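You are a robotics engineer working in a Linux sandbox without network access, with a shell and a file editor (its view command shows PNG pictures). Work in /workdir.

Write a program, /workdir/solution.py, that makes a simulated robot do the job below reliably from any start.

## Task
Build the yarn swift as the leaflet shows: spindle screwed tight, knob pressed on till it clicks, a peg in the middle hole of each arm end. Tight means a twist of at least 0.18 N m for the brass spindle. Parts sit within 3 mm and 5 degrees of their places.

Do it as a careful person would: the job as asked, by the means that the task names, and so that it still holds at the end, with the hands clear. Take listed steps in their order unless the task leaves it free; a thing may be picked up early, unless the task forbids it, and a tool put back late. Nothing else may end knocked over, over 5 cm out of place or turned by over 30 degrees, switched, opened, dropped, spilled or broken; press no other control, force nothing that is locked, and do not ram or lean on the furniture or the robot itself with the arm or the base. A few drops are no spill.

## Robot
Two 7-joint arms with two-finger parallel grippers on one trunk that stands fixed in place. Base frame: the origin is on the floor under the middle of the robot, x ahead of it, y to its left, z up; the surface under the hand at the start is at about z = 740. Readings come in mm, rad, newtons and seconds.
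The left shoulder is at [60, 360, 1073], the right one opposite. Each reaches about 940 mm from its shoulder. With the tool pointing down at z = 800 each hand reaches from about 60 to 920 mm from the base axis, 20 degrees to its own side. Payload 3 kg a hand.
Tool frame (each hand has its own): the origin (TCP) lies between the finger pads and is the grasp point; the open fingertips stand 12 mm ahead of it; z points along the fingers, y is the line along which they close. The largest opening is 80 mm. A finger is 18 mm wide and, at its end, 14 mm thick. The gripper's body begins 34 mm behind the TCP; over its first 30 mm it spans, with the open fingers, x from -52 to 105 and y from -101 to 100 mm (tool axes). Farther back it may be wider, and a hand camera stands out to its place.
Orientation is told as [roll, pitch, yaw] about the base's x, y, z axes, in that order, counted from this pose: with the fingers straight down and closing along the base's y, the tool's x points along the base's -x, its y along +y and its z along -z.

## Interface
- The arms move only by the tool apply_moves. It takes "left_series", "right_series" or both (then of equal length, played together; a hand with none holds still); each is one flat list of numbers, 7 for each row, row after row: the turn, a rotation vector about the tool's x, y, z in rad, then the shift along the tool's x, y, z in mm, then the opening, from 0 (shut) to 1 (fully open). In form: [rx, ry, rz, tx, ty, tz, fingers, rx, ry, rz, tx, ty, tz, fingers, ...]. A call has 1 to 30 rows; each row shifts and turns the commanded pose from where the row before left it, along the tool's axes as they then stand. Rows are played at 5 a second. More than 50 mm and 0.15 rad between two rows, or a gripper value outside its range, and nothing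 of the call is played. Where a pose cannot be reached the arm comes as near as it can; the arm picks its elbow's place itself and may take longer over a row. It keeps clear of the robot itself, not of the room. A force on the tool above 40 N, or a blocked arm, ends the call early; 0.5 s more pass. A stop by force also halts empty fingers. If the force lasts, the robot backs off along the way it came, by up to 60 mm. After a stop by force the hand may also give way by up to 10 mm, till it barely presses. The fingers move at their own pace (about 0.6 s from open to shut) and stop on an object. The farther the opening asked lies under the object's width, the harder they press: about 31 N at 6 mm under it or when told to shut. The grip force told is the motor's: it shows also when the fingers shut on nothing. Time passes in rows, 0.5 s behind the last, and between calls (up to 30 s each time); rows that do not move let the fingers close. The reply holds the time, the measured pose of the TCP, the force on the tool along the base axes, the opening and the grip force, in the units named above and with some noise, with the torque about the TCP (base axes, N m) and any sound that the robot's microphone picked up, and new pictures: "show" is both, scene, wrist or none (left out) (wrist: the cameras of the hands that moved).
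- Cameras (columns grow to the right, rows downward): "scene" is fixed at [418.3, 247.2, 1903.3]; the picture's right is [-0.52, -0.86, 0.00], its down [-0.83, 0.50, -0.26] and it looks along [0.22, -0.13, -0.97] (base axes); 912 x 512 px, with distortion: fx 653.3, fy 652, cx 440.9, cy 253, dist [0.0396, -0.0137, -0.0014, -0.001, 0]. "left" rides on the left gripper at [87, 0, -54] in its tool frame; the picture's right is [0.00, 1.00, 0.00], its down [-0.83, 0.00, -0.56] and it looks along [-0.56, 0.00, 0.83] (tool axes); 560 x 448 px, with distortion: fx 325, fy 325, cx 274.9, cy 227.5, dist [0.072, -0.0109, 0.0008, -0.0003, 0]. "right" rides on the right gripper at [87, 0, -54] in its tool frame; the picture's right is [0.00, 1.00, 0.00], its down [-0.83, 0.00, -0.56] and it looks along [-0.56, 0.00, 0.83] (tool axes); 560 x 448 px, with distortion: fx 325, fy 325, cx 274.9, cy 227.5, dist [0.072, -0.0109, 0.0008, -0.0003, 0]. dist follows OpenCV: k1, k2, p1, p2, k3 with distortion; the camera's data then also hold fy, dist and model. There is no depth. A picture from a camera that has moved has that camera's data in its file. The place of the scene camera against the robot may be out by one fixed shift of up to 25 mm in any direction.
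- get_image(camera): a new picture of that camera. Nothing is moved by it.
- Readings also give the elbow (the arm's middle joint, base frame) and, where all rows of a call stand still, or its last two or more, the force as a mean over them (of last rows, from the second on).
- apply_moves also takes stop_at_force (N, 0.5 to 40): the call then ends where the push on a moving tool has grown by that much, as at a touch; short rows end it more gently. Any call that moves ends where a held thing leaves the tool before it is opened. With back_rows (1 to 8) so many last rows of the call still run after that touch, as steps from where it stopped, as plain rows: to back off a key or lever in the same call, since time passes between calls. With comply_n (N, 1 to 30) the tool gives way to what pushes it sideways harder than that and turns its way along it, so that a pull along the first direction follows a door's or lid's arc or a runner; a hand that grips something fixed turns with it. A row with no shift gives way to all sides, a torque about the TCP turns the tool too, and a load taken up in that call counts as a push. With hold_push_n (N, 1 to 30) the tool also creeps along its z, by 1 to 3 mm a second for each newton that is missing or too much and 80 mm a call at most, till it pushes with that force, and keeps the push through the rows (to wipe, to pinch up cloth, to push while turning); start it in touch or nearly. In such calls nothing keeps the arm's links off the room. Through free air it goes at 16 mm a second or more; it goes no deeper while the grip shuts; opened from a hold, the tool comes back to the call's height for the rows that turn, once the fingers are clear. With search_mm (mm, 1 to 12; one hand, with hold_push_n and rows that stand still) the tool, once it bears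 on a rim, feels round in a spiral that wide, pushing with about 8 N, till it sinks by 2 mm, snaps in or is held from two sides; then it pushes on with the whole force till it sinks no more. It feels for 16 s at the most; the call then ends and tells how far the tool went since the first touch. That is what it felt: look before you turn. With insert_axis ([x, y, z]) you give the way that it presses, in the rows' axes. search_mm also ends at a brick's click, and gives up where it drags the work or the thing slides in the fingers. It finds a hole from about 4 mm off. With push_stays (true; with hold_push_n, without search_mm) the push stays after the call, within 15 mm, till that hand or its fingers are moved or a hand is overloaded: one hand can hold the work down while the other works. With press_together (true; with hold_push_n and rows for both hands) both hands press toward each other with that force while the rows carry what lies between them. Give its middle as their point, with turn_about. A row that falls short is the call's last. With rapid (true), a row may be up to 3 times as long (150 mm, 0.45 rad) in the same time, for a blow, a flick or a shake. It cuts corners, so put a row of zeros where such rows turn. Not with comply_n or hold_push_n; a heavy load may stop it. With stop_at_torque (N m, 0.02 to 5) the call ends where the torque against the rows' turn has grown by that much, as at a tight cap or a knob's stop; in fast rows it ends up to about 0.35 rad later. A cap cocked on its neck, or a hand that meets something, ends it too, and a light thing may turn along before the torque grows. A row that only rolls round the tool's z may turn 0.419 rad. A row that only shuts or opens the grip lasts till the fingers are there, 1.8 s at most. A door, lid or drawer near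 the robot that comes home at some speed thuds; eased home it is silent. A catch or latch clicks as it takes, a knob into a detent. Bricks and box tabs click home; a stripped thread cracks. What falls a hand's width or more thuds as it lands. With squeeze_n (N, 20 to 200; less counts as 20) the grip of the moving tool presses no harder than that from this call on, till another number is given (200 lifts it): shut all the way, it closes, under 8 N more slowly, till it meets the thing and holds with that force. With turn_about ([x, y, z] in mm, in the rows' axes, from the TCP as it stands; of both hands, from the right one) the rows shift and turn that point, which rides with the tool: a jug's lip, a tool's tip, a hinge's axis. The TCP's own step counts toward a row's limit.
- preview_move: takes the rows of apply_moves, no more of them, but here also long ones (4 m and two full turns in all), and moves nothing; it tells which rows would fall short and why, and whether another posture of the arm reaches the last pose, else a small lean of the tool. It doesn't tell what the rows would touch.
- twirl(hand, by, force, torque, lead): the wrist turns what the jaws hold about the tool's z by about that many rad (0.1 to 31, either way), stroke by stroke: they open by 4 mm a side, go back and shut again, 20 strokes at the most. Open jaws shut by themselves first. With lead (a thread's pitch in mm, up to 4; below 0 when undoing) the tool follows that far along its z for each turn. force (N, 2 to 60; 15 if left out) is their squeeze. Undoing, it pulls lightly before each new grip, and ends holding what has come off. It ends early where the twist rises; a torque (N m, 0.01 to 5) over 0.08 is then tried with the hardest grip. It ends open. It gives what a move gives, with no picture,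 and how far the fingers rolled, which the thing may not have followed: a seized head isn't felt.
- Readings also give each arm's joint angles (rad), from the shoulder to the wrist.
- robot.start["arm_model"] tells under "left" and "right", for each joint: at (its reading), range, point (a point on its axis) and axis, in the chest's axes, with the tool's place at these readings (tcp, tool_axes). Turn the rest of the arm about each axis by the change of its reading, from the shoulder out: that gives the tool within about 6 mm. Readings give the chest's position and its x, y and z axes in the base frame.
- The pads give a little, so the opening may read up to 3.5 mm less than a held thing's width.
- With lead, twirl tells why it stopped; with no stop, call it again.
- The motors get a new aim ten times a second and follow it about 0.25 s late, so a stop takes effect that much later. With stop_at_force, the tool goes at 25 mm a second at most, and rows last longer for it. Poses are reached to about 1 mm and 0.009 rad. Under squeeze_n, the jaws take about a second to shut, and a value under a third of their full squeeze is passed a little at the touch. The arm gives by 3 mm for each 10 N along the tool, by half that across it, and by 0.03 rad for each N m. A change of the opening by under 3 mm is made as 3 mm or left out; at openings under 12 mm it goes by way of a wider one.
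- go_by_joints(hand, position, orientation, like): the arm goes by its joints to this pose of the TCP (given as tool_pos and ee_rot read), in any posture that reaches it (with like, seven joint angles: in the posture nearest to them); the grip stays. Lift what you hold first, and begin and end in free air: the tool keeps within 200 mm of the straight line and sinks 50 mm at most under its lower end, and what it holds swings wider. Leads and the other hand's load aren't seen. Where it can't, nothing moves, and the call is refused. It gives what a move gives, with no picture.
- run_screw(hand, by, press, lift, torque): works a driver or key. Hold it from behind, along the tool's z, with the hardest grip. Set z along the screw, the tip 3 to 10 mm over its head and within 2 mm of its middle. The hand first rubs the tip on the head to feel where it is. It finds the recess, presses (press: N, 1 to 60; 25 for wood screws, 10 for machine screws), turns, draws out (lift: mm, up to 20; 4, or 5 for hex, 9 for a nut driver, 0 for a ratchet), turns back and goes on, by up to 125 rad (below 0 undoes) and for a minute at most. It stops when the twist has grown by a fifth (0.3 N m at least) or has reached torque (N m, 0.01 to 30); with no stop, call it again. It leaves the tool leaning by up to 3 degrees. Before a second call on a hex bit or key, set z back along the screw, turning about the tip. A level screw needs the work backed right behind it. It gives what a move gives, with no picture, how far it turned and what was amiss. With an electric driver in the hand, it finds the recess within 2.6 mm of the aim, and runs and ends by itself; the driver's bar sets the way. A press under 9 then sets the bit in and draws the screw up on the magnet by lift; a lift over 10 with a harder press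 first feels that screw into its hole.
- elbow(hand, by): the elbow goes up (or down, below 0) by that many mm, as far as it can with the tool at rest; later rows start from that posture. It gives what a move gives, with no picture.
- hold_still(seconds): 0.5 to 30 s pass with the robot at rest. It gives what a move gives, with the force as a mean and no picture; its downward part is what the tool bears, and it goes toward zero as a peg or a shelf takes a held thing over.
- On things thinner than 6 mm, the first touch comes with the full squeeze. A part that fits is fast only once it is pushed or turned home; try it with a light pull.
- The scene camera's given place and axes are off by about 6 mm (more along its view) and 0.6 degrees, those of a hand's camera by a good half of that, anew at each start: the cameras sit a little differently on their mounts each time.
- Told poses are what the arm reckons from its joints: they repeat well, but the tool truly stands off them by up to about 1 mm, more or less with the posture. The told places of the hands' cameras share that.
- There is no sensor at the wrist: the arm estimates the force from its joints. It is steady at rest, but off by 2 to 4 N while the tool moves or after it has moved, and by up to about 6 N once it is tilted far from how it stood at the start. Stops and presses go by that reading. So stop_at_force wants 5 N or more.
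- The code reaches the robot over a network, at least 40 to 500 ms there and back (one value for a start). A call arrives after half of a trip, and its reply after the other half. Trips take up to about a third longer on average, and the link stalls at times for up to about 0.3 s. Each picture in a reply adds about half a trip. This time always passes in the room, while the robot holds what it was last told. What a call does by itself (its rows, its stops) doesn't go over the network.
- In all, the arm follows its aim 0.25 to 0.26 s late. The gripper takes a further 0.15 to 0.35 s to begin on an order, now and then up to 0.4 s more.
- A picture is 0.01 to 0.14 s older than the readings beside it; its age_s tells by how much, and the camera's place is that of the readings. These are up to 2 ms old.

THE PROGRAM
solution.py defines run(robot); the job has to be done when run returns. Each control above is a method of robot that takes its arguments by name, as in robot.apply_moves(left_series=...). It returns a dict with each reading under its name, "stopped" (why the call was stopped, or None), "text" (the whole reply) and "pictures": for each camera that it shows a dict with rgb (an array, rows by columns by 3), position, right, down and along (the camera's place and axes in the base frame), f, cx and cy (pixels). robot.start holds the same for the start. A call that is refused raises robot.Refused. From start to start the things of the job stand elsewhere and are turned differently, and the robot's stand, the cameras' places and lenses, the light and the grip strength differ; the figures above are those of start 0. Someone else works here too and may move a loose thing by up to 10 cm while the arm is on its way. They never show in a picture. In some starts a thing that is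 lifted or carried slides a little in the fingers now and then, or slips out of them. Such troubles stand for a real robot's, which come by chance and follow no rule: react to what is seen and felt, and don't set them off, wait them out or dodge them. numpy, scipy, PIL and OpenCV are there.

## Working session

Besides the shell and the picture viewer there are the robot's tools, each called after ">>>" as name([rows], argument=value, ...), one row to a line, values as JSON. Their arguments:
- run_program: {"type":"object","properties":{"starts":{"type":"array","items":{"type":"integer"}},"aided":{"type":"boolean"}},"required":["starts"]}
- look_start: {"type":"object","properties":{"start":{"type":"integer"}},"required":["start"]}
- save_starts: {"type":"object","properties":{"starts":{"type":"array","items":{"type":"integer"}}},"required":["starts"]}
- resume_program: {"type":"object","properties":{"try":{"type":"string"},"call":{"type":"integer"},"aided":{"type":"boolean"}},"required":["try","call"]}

Start 0 reads:
clock: 0.0
left_tool_pos: [608.7, 308.2, 1021.9]
left_ee_rot: [0.0, 0.0, -0.002]
left_contact_force: [0.0, 0.0, 0.0]
left_moment: [0.0, 0.0, 0.0]
left_gripper_width: 80.2
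left_gripper_force: 0.0
left_joint angles: [0.096, 0.061, -0.003, 2.124, 0.0, 0.956, 0.093]
left_elbow: [161.9, 349.8, 1383.0]
right_tool_pos: [575.8, -264.9, 1034.1]
right_ee_rot: [-0.002, 0.0, 0.0]
right_contact_force: [0.0, 0.0, 0.0]
right_moment: [0.0, 0.0, 0.0]
right_gripper_width: 80.2
right_gripper_force: 0.1
right_joint angles: [0.099, -0.028, 0.084, 2.201, 0.0, 0.967, 0.182]
right_elbow: [131.9, -346.0, 1391.1]
chest position: [-0.0, 0.2, 1072.9]
chest axes: [[1.0, -0.0004, 0.0], [0.0004, 1.0, 0.0], [0.0, 0.0, 1.0]]
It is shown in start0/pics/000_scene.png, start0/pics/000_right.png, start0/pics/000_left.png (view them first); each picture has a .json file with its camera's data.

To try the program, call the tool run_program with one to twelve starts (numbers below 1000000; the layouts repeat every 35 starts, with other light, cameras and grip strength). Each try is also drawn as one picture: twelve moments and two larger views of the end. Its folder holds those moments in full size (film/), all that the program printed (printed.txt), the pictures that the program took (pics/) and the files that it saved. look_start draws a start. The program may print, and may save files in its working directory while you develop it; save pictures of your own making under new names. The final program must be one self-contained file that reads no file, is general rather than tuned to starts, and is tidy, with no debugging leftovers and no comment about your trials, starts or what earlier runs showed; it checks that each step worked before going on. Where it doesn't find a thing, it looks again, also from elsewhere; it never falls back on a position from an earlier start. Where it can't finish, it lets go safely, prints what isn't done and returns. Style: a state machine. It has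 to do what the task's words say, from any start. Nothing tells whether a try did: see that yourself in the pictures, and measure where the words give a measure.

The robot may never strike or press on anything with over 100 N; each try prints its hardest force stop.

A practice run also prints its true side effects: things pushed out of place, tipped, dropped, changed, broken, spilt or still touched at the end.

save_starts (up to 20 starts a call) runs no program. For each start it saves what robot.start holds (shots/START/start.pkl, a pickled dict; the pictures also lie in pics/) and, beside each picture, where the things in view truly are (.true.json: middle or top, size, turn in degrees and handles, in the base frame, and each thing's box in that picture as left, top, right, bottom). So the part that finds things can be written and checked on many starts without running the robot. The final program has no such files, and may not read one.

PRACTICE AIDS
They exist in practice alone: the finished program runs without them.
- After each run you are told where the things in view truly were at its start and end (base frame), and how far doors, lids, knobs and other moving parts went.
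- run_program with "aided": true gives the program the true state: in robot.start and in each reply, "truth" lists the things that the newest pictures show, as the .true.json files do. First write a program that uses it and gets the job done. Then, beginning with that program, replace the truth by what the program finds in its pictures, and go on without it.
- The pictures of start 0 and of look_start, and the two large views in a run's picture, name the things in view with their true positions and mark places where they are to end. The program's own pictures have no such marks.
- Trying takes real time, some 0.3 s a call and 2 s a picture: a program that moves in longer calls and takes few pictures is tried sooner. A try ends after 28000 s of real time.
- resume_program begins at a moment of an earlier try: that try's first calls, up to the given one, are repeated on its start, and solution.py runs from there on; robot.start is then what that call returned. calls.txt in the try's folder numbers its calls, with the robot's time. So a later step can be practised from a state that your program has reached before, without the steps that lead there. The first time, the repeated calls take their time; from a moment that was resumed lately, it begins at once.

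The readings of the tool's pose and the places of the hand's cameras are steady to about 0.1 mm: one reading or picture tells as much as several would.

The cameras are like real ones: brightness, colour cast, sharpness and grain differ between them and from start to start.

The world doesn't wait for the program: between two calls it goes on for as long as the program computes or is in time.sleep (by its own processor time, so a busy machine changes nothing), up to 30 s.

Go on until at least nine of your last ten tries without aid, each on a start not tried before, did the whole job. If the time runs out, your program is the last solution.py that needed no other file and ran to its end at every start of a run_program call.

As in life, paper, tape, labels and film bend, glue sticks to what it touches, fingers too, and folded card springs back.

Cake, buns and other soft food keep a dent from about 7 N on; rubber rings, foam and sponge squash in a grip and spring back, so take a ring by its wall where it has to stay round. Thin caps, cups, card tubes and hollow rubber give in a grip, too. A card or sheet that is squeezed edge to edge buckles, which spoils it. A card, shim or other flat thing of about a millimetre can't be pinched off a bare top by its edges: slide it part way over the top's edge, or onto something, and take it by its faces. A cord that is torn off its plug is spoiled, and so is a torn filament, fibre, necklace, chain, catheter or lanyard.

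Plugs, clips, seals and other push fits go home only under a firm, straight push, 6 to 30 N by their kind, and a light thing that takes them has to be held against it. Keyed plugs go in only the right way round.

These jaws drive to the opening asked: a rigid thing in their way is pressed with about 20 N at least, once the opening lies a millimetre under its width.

```bash
cd /workdir; ls -laR . | head -50; cat start0/pics/*.json; nproc; free -g; python3 -c "import cv2, scipy, numpy; print(cv2.__version__, scipy.__version__, numpy.__version__)"; python3 --version
```

```text
.:
total 16
drwxr-xr-x  4 agent agent 4096 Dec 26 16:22 .
drwxr-xr-x 22 root  root  4096 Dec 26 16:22 ..
drwxr-xr-x  2 agent agent 4096 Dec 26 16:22 pics
drwxr-xr-x  3 agent agent 4096 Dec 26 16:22 start0

./pics:
total 8
drwxr-xr-x 2 agent agent 4096 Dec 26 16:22 .
drwxr-xr-x 4 agent agent 4096 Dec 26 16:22 ..

./start0:
total 12
drwxr-xr-x 3 agent agent 4096 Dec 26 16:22 .
drwxr-xr-x 4 agent agent 4096 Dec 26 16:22 ..
drwxr-xr-x 2 agent agent 4096 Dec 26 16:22 pics

./start0/pics:
total 1272
drwxr-xr-x 2 agent agent   4096 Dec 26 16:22 .
drwxr-xr-x 3 agent agent   4096 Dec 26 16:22 ..
-rw-r--r-- 1 agent agent    272 Jan  1  1970 000_left.json
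-rw-r--r-- 1 agent agent 306550 Jan  1  1970 000_left.png
-rw-r--r-- 1 agent agent    272 Jan  1  1970 000_right.json
-rw-r--r-- 1 agent agent 294493 Jan  1  1970 000_right.png
-rw-r--r-- 1 agent agent    276 Jan  1  1970 000_scene.json
-rw-r--r-- 1 agent agent 676548 Jan  1  1970 000_scene.png
{"position": [521.3, 307.9, 1075.5], "right": [0.0007, 1.0, 0.0004], "down": [0.8272, -0.0008, 0.5619], "along": [0.5619, -0.0001, -0.8272], "f": 325.0, "cx": 274.9, "cy": 227.5, "fy": 325.0, "dist": [0.072, -0.0109, 0.0008, -0.0003, 0], "model": "radial", "age_s": 0.045}{"position": [489.0, -264.8, 1087.7], "right": [-0.0009, 1.0, -0.0014], "down": [0.827, 0.0015, 0.5623], "along": [0.5623, -0.0006, -0.827], "f": 325.0, "cx": 274.9, "cy": 227.5, "fy": 325.0, "dist": [0.072, -0.0109, 0.0008, -0.0003, 0], "model": "radial", "age_s": 0.037}{"position": [418.3, 247.2, 1903.3], "right": [-0.5161, -0.8565, 0.0], "down": [-0.8279, 0.4989, -0.2562], "along": [0.2195, -0.1323, -0.9666], "f": 653.3, "cx": 440.9, "cy": 253.0, "fy": 652.0, "dist": [0.0396, -0.0137, -0.0014, -0.001, 0], "model": "radial", "age_s": 0.109}2
               total        used        free      shared  buff/cache   available
Mem:               3           0           3           0           0           3
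Swap:              0           0           0
4.12.0 1.16.1 2.3.5
Python 3.13.15
```

View /workdir/start0/pics/000_scene.png

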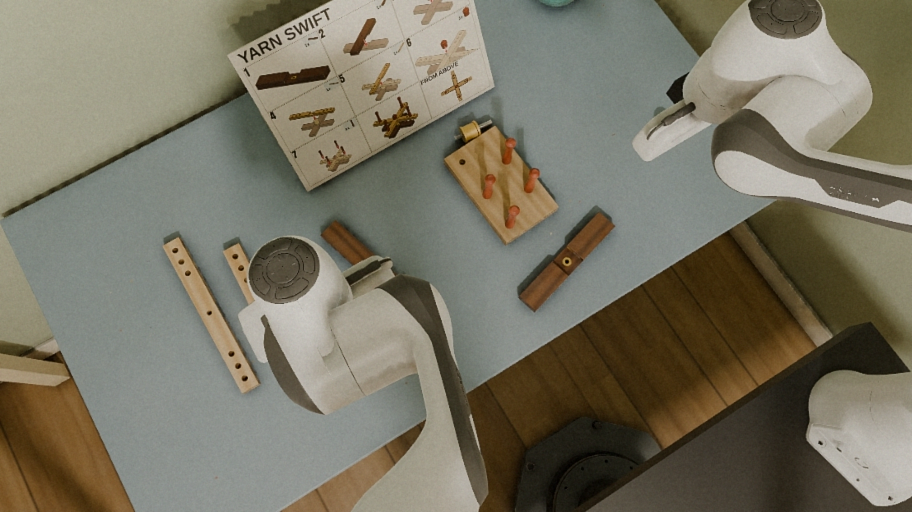

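View /workdir/start0/pics/000_left.png

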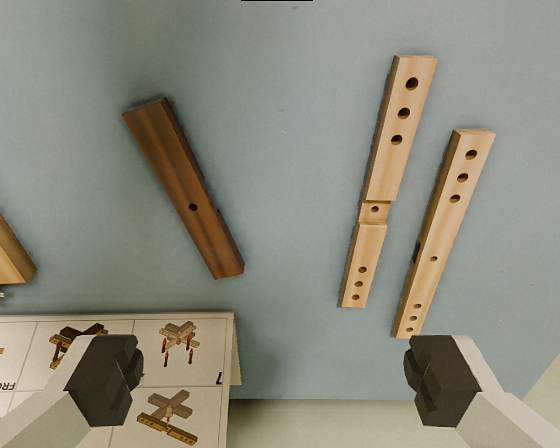

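View /workdir/start0/pics/000_right.png

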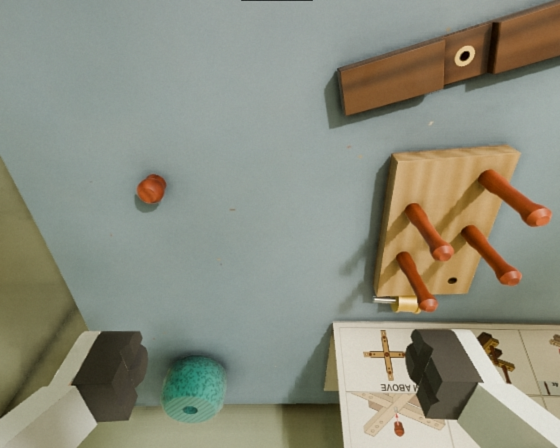

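>>> look_start(start=0)

```text
clock: 0.0
left_tool_pos: [608.7, 308.2, 1021.9]
left_ee_rot: [0.0, 0.0, -0.002]
left_contact_force: [0.0, 0.0, 0.0]
left_moment: [0.0, 0.0, 0.0]
left_gripper_width: 80.2
left_gripper_force: 0.0
left_joint angles: [0.096, 0.061, -0.003, 2.124, 0.0, 0.956, 0.093]
left_elbow: [161.9, 349.8, 1383.0]
right_tool_pos: [575.8, -264.9, 1034.1]
right_ee_rot: [-0.002, 0.0, 0.0]
right_contact_force: [0.0, 0.0, 0.0]
right_moment: [0.0, 0.0, 0.0]
right_gripper_width: 80.2
right_gripper_force: 0.1
right_joint angles: [0.099, -0.028, 0.084, 2.201, 0.0, 0.967, 0.182]
right_elbow: [131.9, -346.0, 1391.1]
chest position: [-0.0, 0.2, 1072.9]
chest axes: [[1.0, -0.0004, 0.0], [0.0004, 1.0, 0.0], [0.0, 0.0, 1.0]]
pictures: runs/001_start0/pics/000_scene.png, runs/001_start0/pics/000_right.png, runs/001_start0/pics/000_left.png
```

>>> save_starts(starts=[0,1,2,3,4,5,6,7,8,9,10,11,12,13,14,15,16,17,18,19])

```text
shots/0: start.pkl, 
shots/1: start.pkl, 
shots/2: start.pkl, 
shots/3: start.pkl, 
shots/4: start.pkl, 
shots/5: start.pkl, 
shots/6: start.pkl, 
shots/7: start.pkl, 
shots/8: start.pkl, 
shots/9: start.pkl, 
shots/10: start.pkl, 
shots/11: start.pkl, 
shots/12: start.pkl, 
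shots/13: start.pkl, 
shots/14: start.pkl, 
shots/15: start.pkl, 
shots/16: start.pkl, 
shots/17: start.pkl, 
shots/18: start.pkl, 
shots/19: start.pkl, 
```

```bash
cd /workdir; ls -R shots/0 runs pics | head -40; for f in shots/0/pics/*.true.json; do echo $f; cat $f; echo; done
```

```text
pics:

runs:
001_start0

runs/001_start0:
pics

runs/001_start0/pics:
000_left.json
000_left.png
000_right.json
000_right.png
000_scene.json
000_scene.png

shots/0:
pics
start.pkl

shots/0/pics:
000_left.json
000_left.png
000_right.json
000_right.png
000_scene.json
000_scene.png
shots/0/pics/*.true.json
cat: 'shots/0/pics/*.true.json': No such file or directory
```

View /workdir/runs/001_start0/pics/000_scene.png

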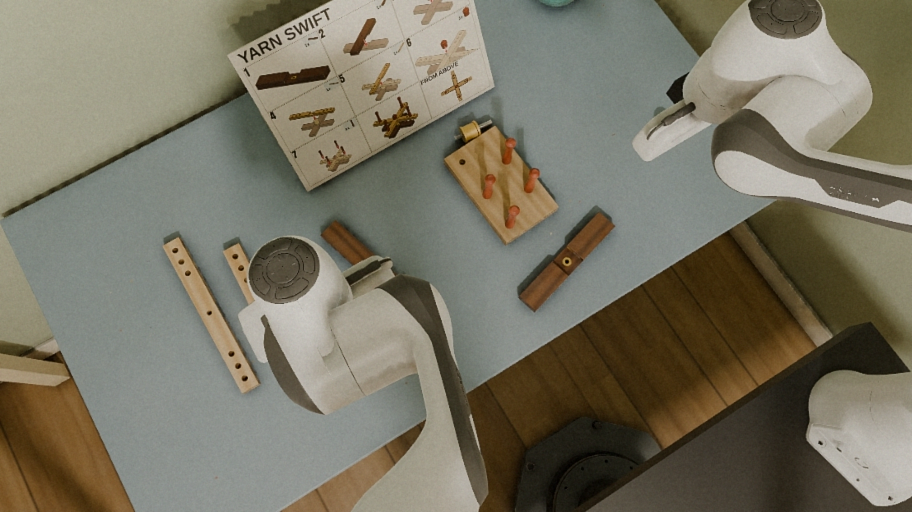

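```bash
cd /workdir; find . -name "*true*" | head; python3 -c "
import pickle
d=pickle.load(open('shots/0/start.pkl','rb'))
for k,v in d.items():
    if k=='pictures':
        for c,p in v.items():
            print(c,{kk:(vv if kk!='rgb' else vv.shape) for kk,vv in p.items()})
    else: print(k,repr(v))
"
python3 -c "
import cv2,numpy as np
for b in range(0,20,6):
    ims=[cv2.imread(f'shots/{i}/pics/000_scene.png') for i in range(b,min(b+6,20))]
    print([im.shape for im in ims])
    ims=[cv2.resize(im,(912,512)) for im in ims]
    while len(ims)<6: ims.append(ims[0]*0)
    cv2.imwrite(f'/tmp/m{b}.png',np.vstack([np.hstack(ims[i:i+2]) for i in (0,2,4)]))
"
```

```text
stopped None
text 'clock: 0.0\nleft_tool_pos: [608.7, 308.2, 1021.9]\nleft_ee_rot: [0.0, 0.0, -0.002]\nleft_contact_force: [0.0, 0.0, 0.0]\nleft_moment: [0.0, 0.0, 0.0]\nleft_gripper_width: 80.2\nleft_gripper_force: 0.0\nleft_joint angles: [0.096, 0.061, -0.003, 2.124, 0.0, 0.956, 0.093]\nleft_elbow: [161.9, 349.8, 1383.0]\nright_tool_pos: [575.8, -264.9, 1034.1]\nright_ee_rot: [-0.002, 0.0, 0.0]\nright_contact_force: [0.0, 0.0, 0.0]\nright_moment: [0.0, 0.0, 0.0]\nright_gripper_width: 80.2\nright_gripper_force: 0.1\nright_joint angles: [0.099, -0.028, 0.084, 2.201, 0.0, 0.967, 0.182]\nright_elbow: [131.9, -346.0, 1391.1]\nchest position: [-0.0, 0.2, 1072.9]\nchest axes: [[1.0, -0.0004, 0.0], [0.0004, 1.0, 0.0], [0.0, 0.0, 1.0]]'
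clock 0.0
left_tool_pos [608.7, 308.2, 1021.9]
left_ee_rot [0.0, 0.0, -0.002]
left_contact_force [0.0, 0.0, 0.0]
left_moment [0.0, 0.0, 0.0]
left_gripper_width 80.2
left_gripper_force 0.0
left_joint angles [0.096, 0.061, -0.003, 2.124, 0.0, 0.956, 0.093]
left_elbow [161.9, 349.8, 1383.0]
right_tool_pos [575.8, -264.9, 1034.1]
right_ee_rot [-0.002, 0.0, 0.0]
right_contact_force [0.0, 0.0, 0.0]
right_moment [0.0, 0.0, 0.0]
right_gripper_width 80.2
right_gripper_force 0.1
right_joint angles [0.099, -0.028, 0.084, 2.201, 0.0, 0.967, 0.182]
right_elbow [131.9, -346.0, 1391.1]
chest position [-0.0, 0.2, 1072.9]
chest axes [[1.0, -0.0004, 0.0], [0.0004, 1.0, 0.0], [0.0, 0.0, 1.0]]
scene {'position': array([ 418.3,  247.2, 1903.3]), 'right': array([-0.5161, -0.8565,  0.    ]), 'down': array([-0.8279,  0.4989, -0.2562]), 'along': array([ 0.2195, -0.1323, -0.9666]), 'f': 653.3, 'cx': 440.9, 'cy': 253.0, 'fy': 652.0, 'dist': array([ 0.0396, -0.0137, -0.0014, -0.001 ,  0.    ]), 'model': 'radial', 'age_s': 0.109, 'rgb': (512, 912, 3)}
right {'position': array([ 489. , -264.8, 1087.7]), 'right': array([-9.0e-04,  1.0e+00, -1.4e-03]), 'down': array([0.827 , 0.0015, 0.5623]), 'along': array([ 5.623e-01, -6.000e-04, -8.270e-01]), 'f': 325.0, 'cx': 274.9, 'cy': 227.5, 'fy': 325.0, 'dist': array([ 0.072 , -0.0109,  0.0008, -0.0003,  0.    ]), 'model': 'radial', 'age_s': 0.037, 'rgb': (448, 560, 3)}
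left {'position': array([ 521.3,  307.9, 1075.5]), 'right': array([7.e-04, 1.e+00, 4.e-04]), 'down': array([ 8.272e-01, -8.000e-04,  5.619e-01]), 'along': array([ 5.619e-01, -1.000e-04, -8.272e-01]), 'f': 325.0, 'cx': 274.9, 'cy': 227.5, 'fy': 325.0, 'dist': array([ 0.072 , -0.0109,  0.0008, -0.0003,  0.    ]), 'model': 'radial', 'age_s': 0.045, 'rgb': (448, 560, 3)}
arm_model {'left': {'at': [0.09669, 0.06196, -0.00279, 2.12407, 0.00017, 0.95592, 0.09285], 'range': [[-2.86234, 2.86234], [-1.72788, 1.72788], [-2.86234, 2.86234], [0.10472, 3.03687], [-2.86234, 2.86234], [-0.57596, 3.12414], [-3.64774, 2.07694]], 'point': [[60.0, 360.0, 0.0], [60.0, 360.0, 0.0], [79.5, 358.1, 315.4], [161.4, 350.4, 310.3], [521.1, 316.6, 156.0], [521.1, 316.6, 156.0], [608.6, 308.4, 49.0]], 'axis': [[0.0, 0.0, -1.0], [0.0966, 0.9953, 0.0], [-0.0616, 0.006, -0.9981], [0.0937, 0.9956, 0.0002], [-0.8131, 0.0764, 0.5771], [0.0936, 0.9956, 0.0], [0.0004, 0.0, 1.0]], 'slides': [False, False, False, False, False, False, False], 'tcp': [608.6, 308.4, -51.0], 'tool_axes': [[-1.0, 0.0009, 0.0004], [0.0009, 1.0, 0.0], [-0.0004, 0.0, -1.0]]}, 'right': {'at': [0.09861, -0.02758, 0.08412, 2.20156, 0.00052, 0.96779, 0.18186], 'range': [[-2.86234, 2.86234], [-1.72788, 1.72788], [-2.86234, 2.86234], [0.10472, 3.03687], [-2.86234, 2.86234], [-0.57596, 3.12414], [-3.64774, 2.07694]], 'point': [[60.0, -360.0, 0.0], [60.0, -360.0, 0.0], [51.4, -360.9, 315.9], [132.4, -345.9, 318.1], [489.5, -280.2, 168.2], [489.5, -280.2, 168.2], [576.0, -264.5, 61.2]], 'axis': [[0.0, 0.0, 1.0], [-0.0985, 0.9951, 0.0], [-0.0274, -0.0027, 0.9996], [-0.1817, 0.9833, -0.0023], [0.81, 0.1484, -0.5674], [-0.1814, 0.9834, -0.0018], [0.0, -0.0018, -1.0]], 'slides': [False, False, False, False, False, False, False], 'tcp': [576.0, -264.6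, -38.8], 'tool_axes': [[-1.0, -0.0006, 0.0], [-0.0006, 1.0, -0.0018], [0.0, -0.0018, -1.0]]}}
[(512, 912, 3), (512, 912, 3), (512, 912, 3), (512, 912, 3), (512, 912, 3), (512, 912, 3)]
[(512, 912, 3), (512, 912, 3), (512, 912, 3), (512, 912, 3), (512, 912, 3), (512, 912, 3)]
[(512, 912, 3), (512, 912, 3), (512, 912, 3), (512, 912, 3), (512, 912, 3), (512, 912, 3)]
[(512, 912, 3), (512, 912, 3)]
```

View /tmp/m0.png

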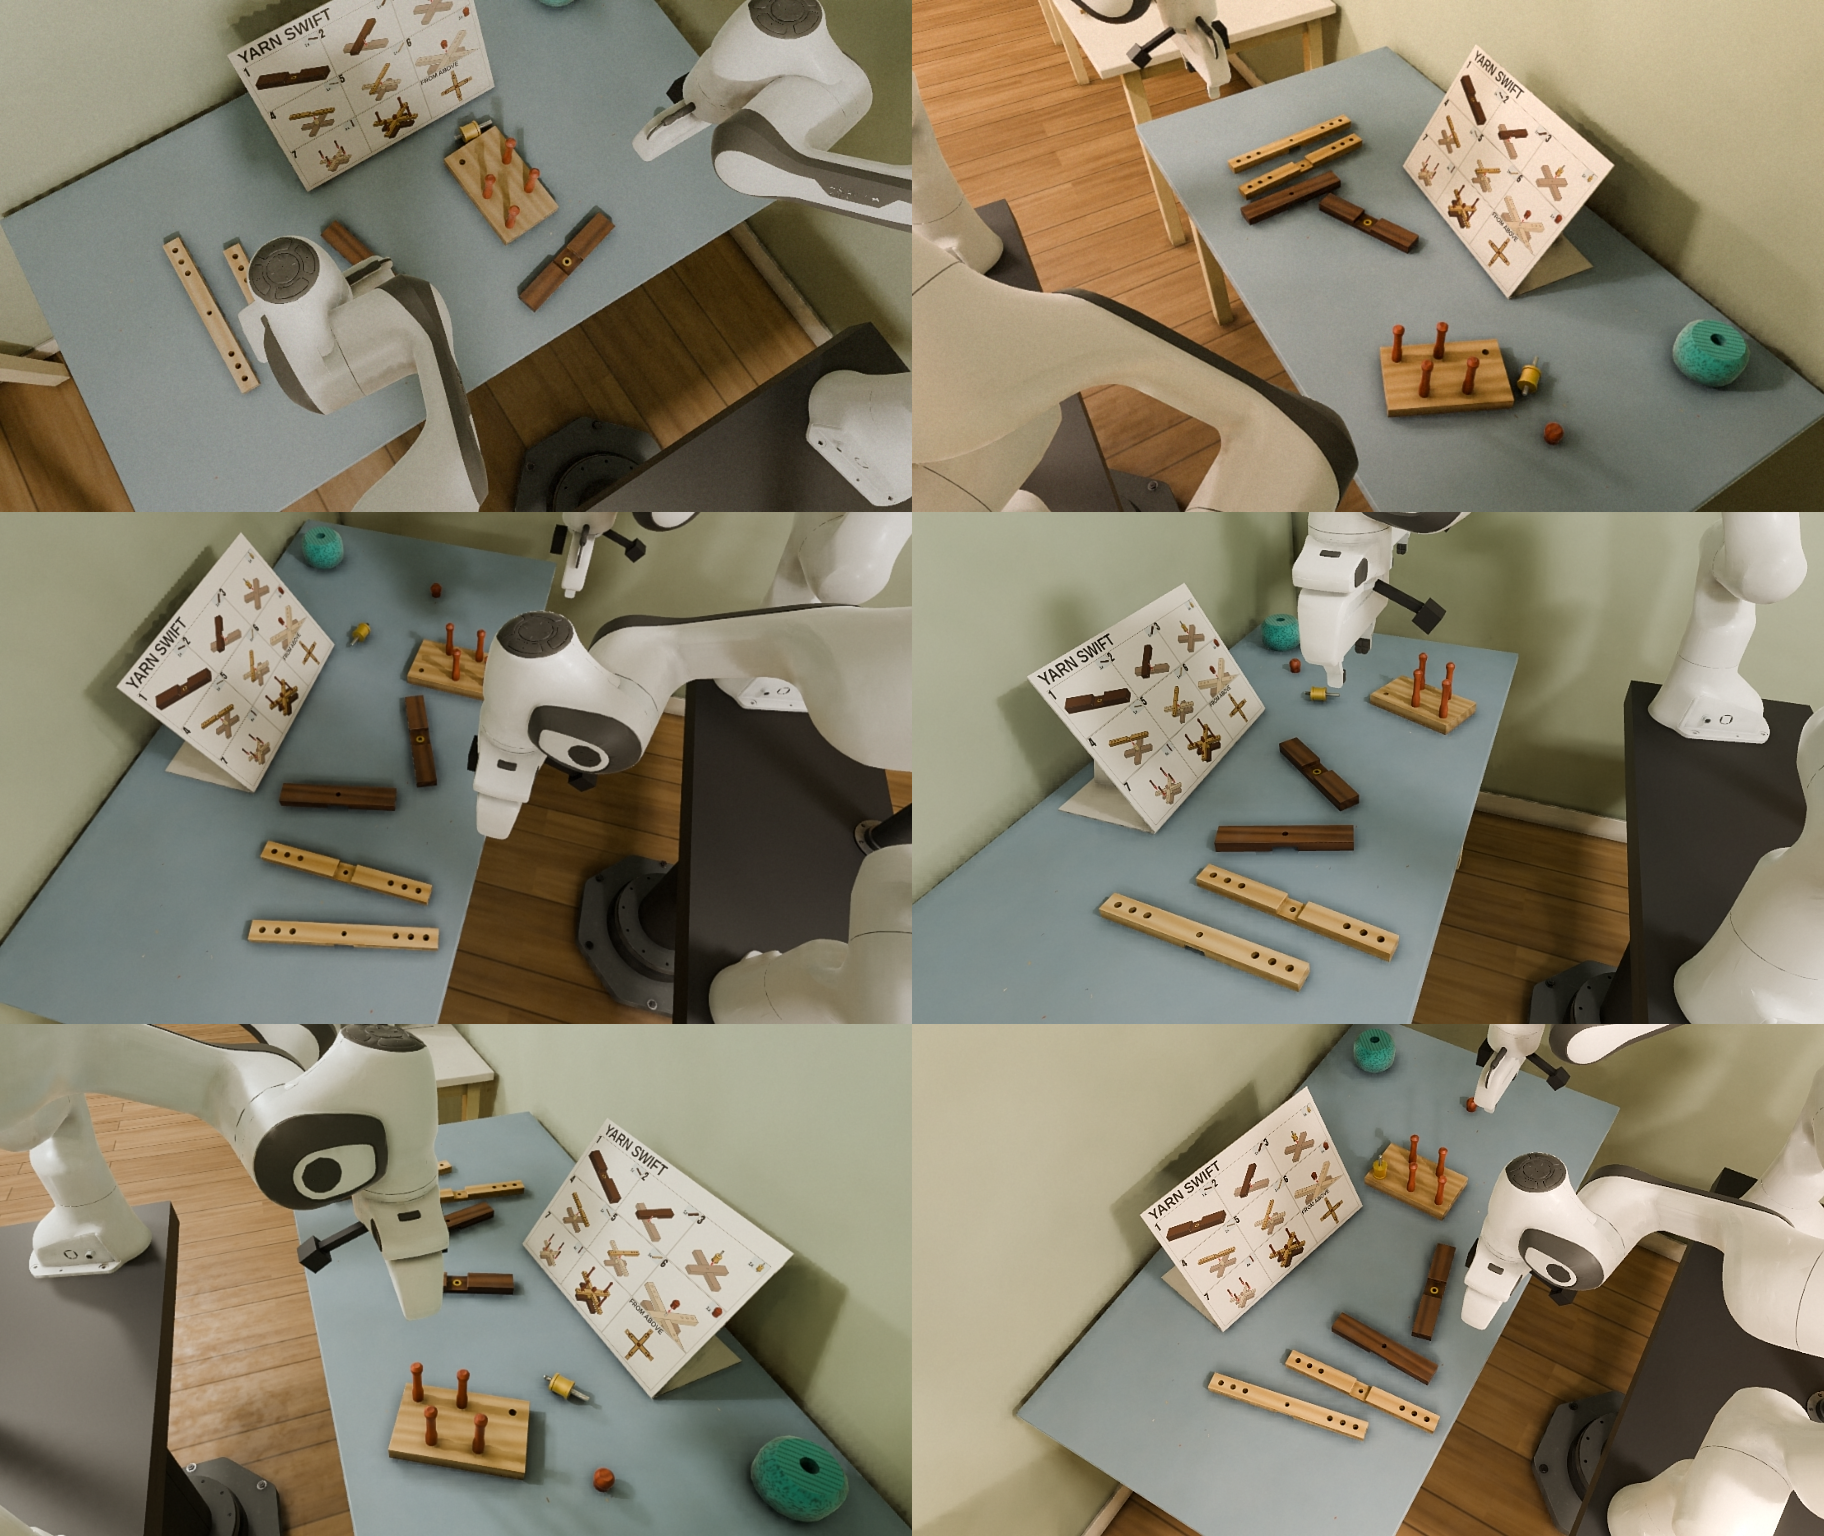

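View /tmp/m6.png

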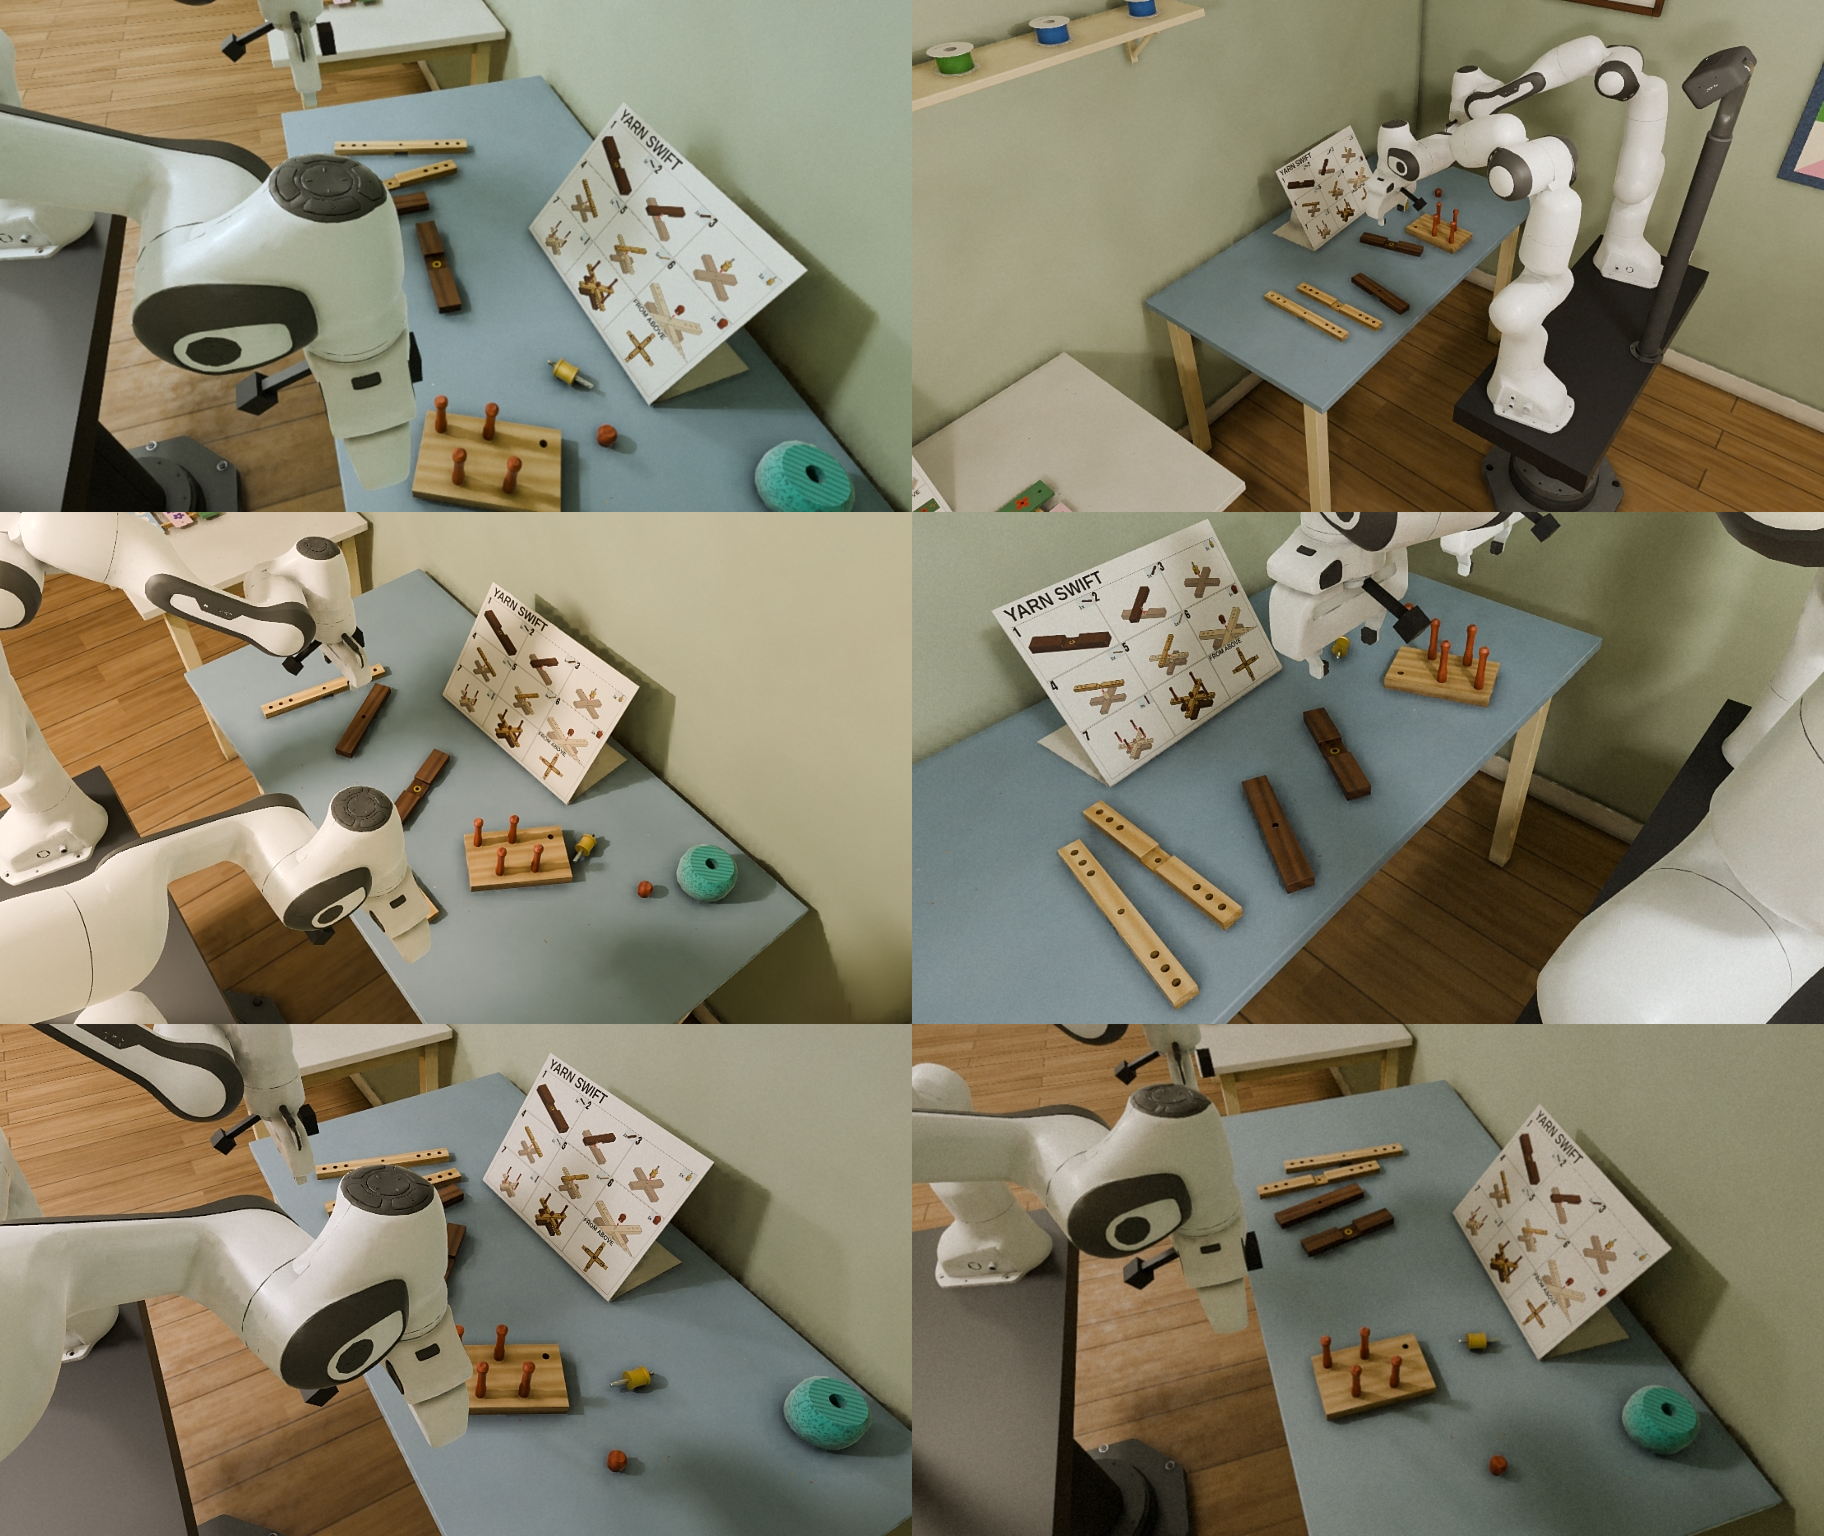

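View /tmp/m12.png

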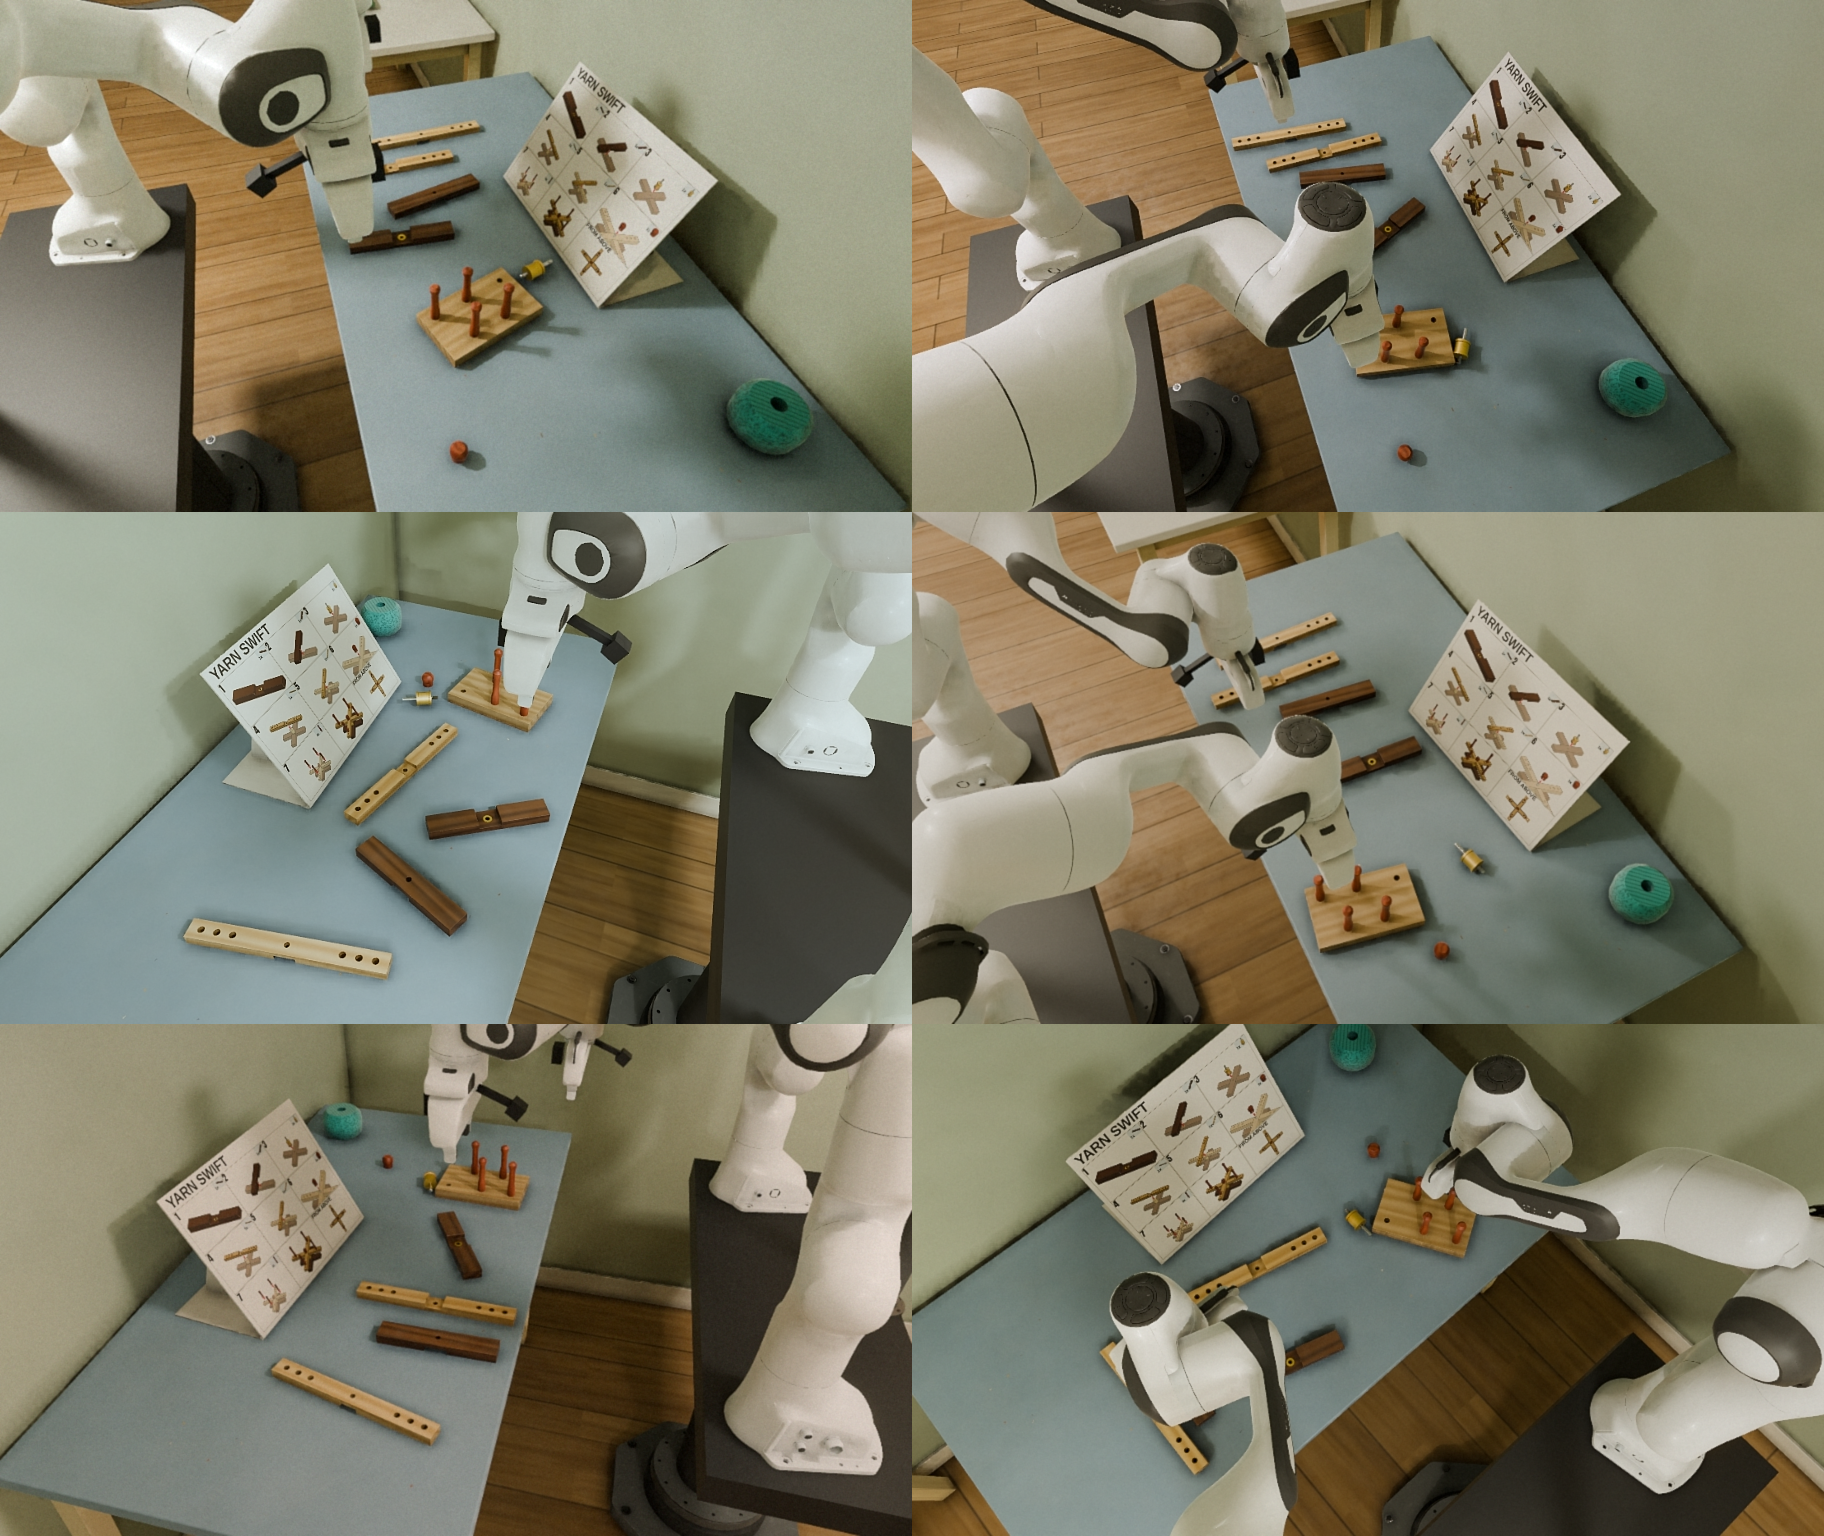

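>>> save_starts(starts=[20,21,22,23,24,25,26,27,28,29,30,31,32,33,34])

```text
shots/20: start.pkl, 
shots/21: start.pkl, 
shots/22: start.pkl, 
shots/23: start.pkl, 
shots/24: start.pkl, 
shots/25: start.pkl, 
shots/26: start.pkl, 
shots/27: start.pkl, 
shots/28: start.pkl, 
shots/29: start.pkl, 
shots/30: start.pkl, 
shots/31: start.pkl, 
shots/32: start.pkl, 
shots/33: start.pkl, 
shots/34: start.pkl, 
```

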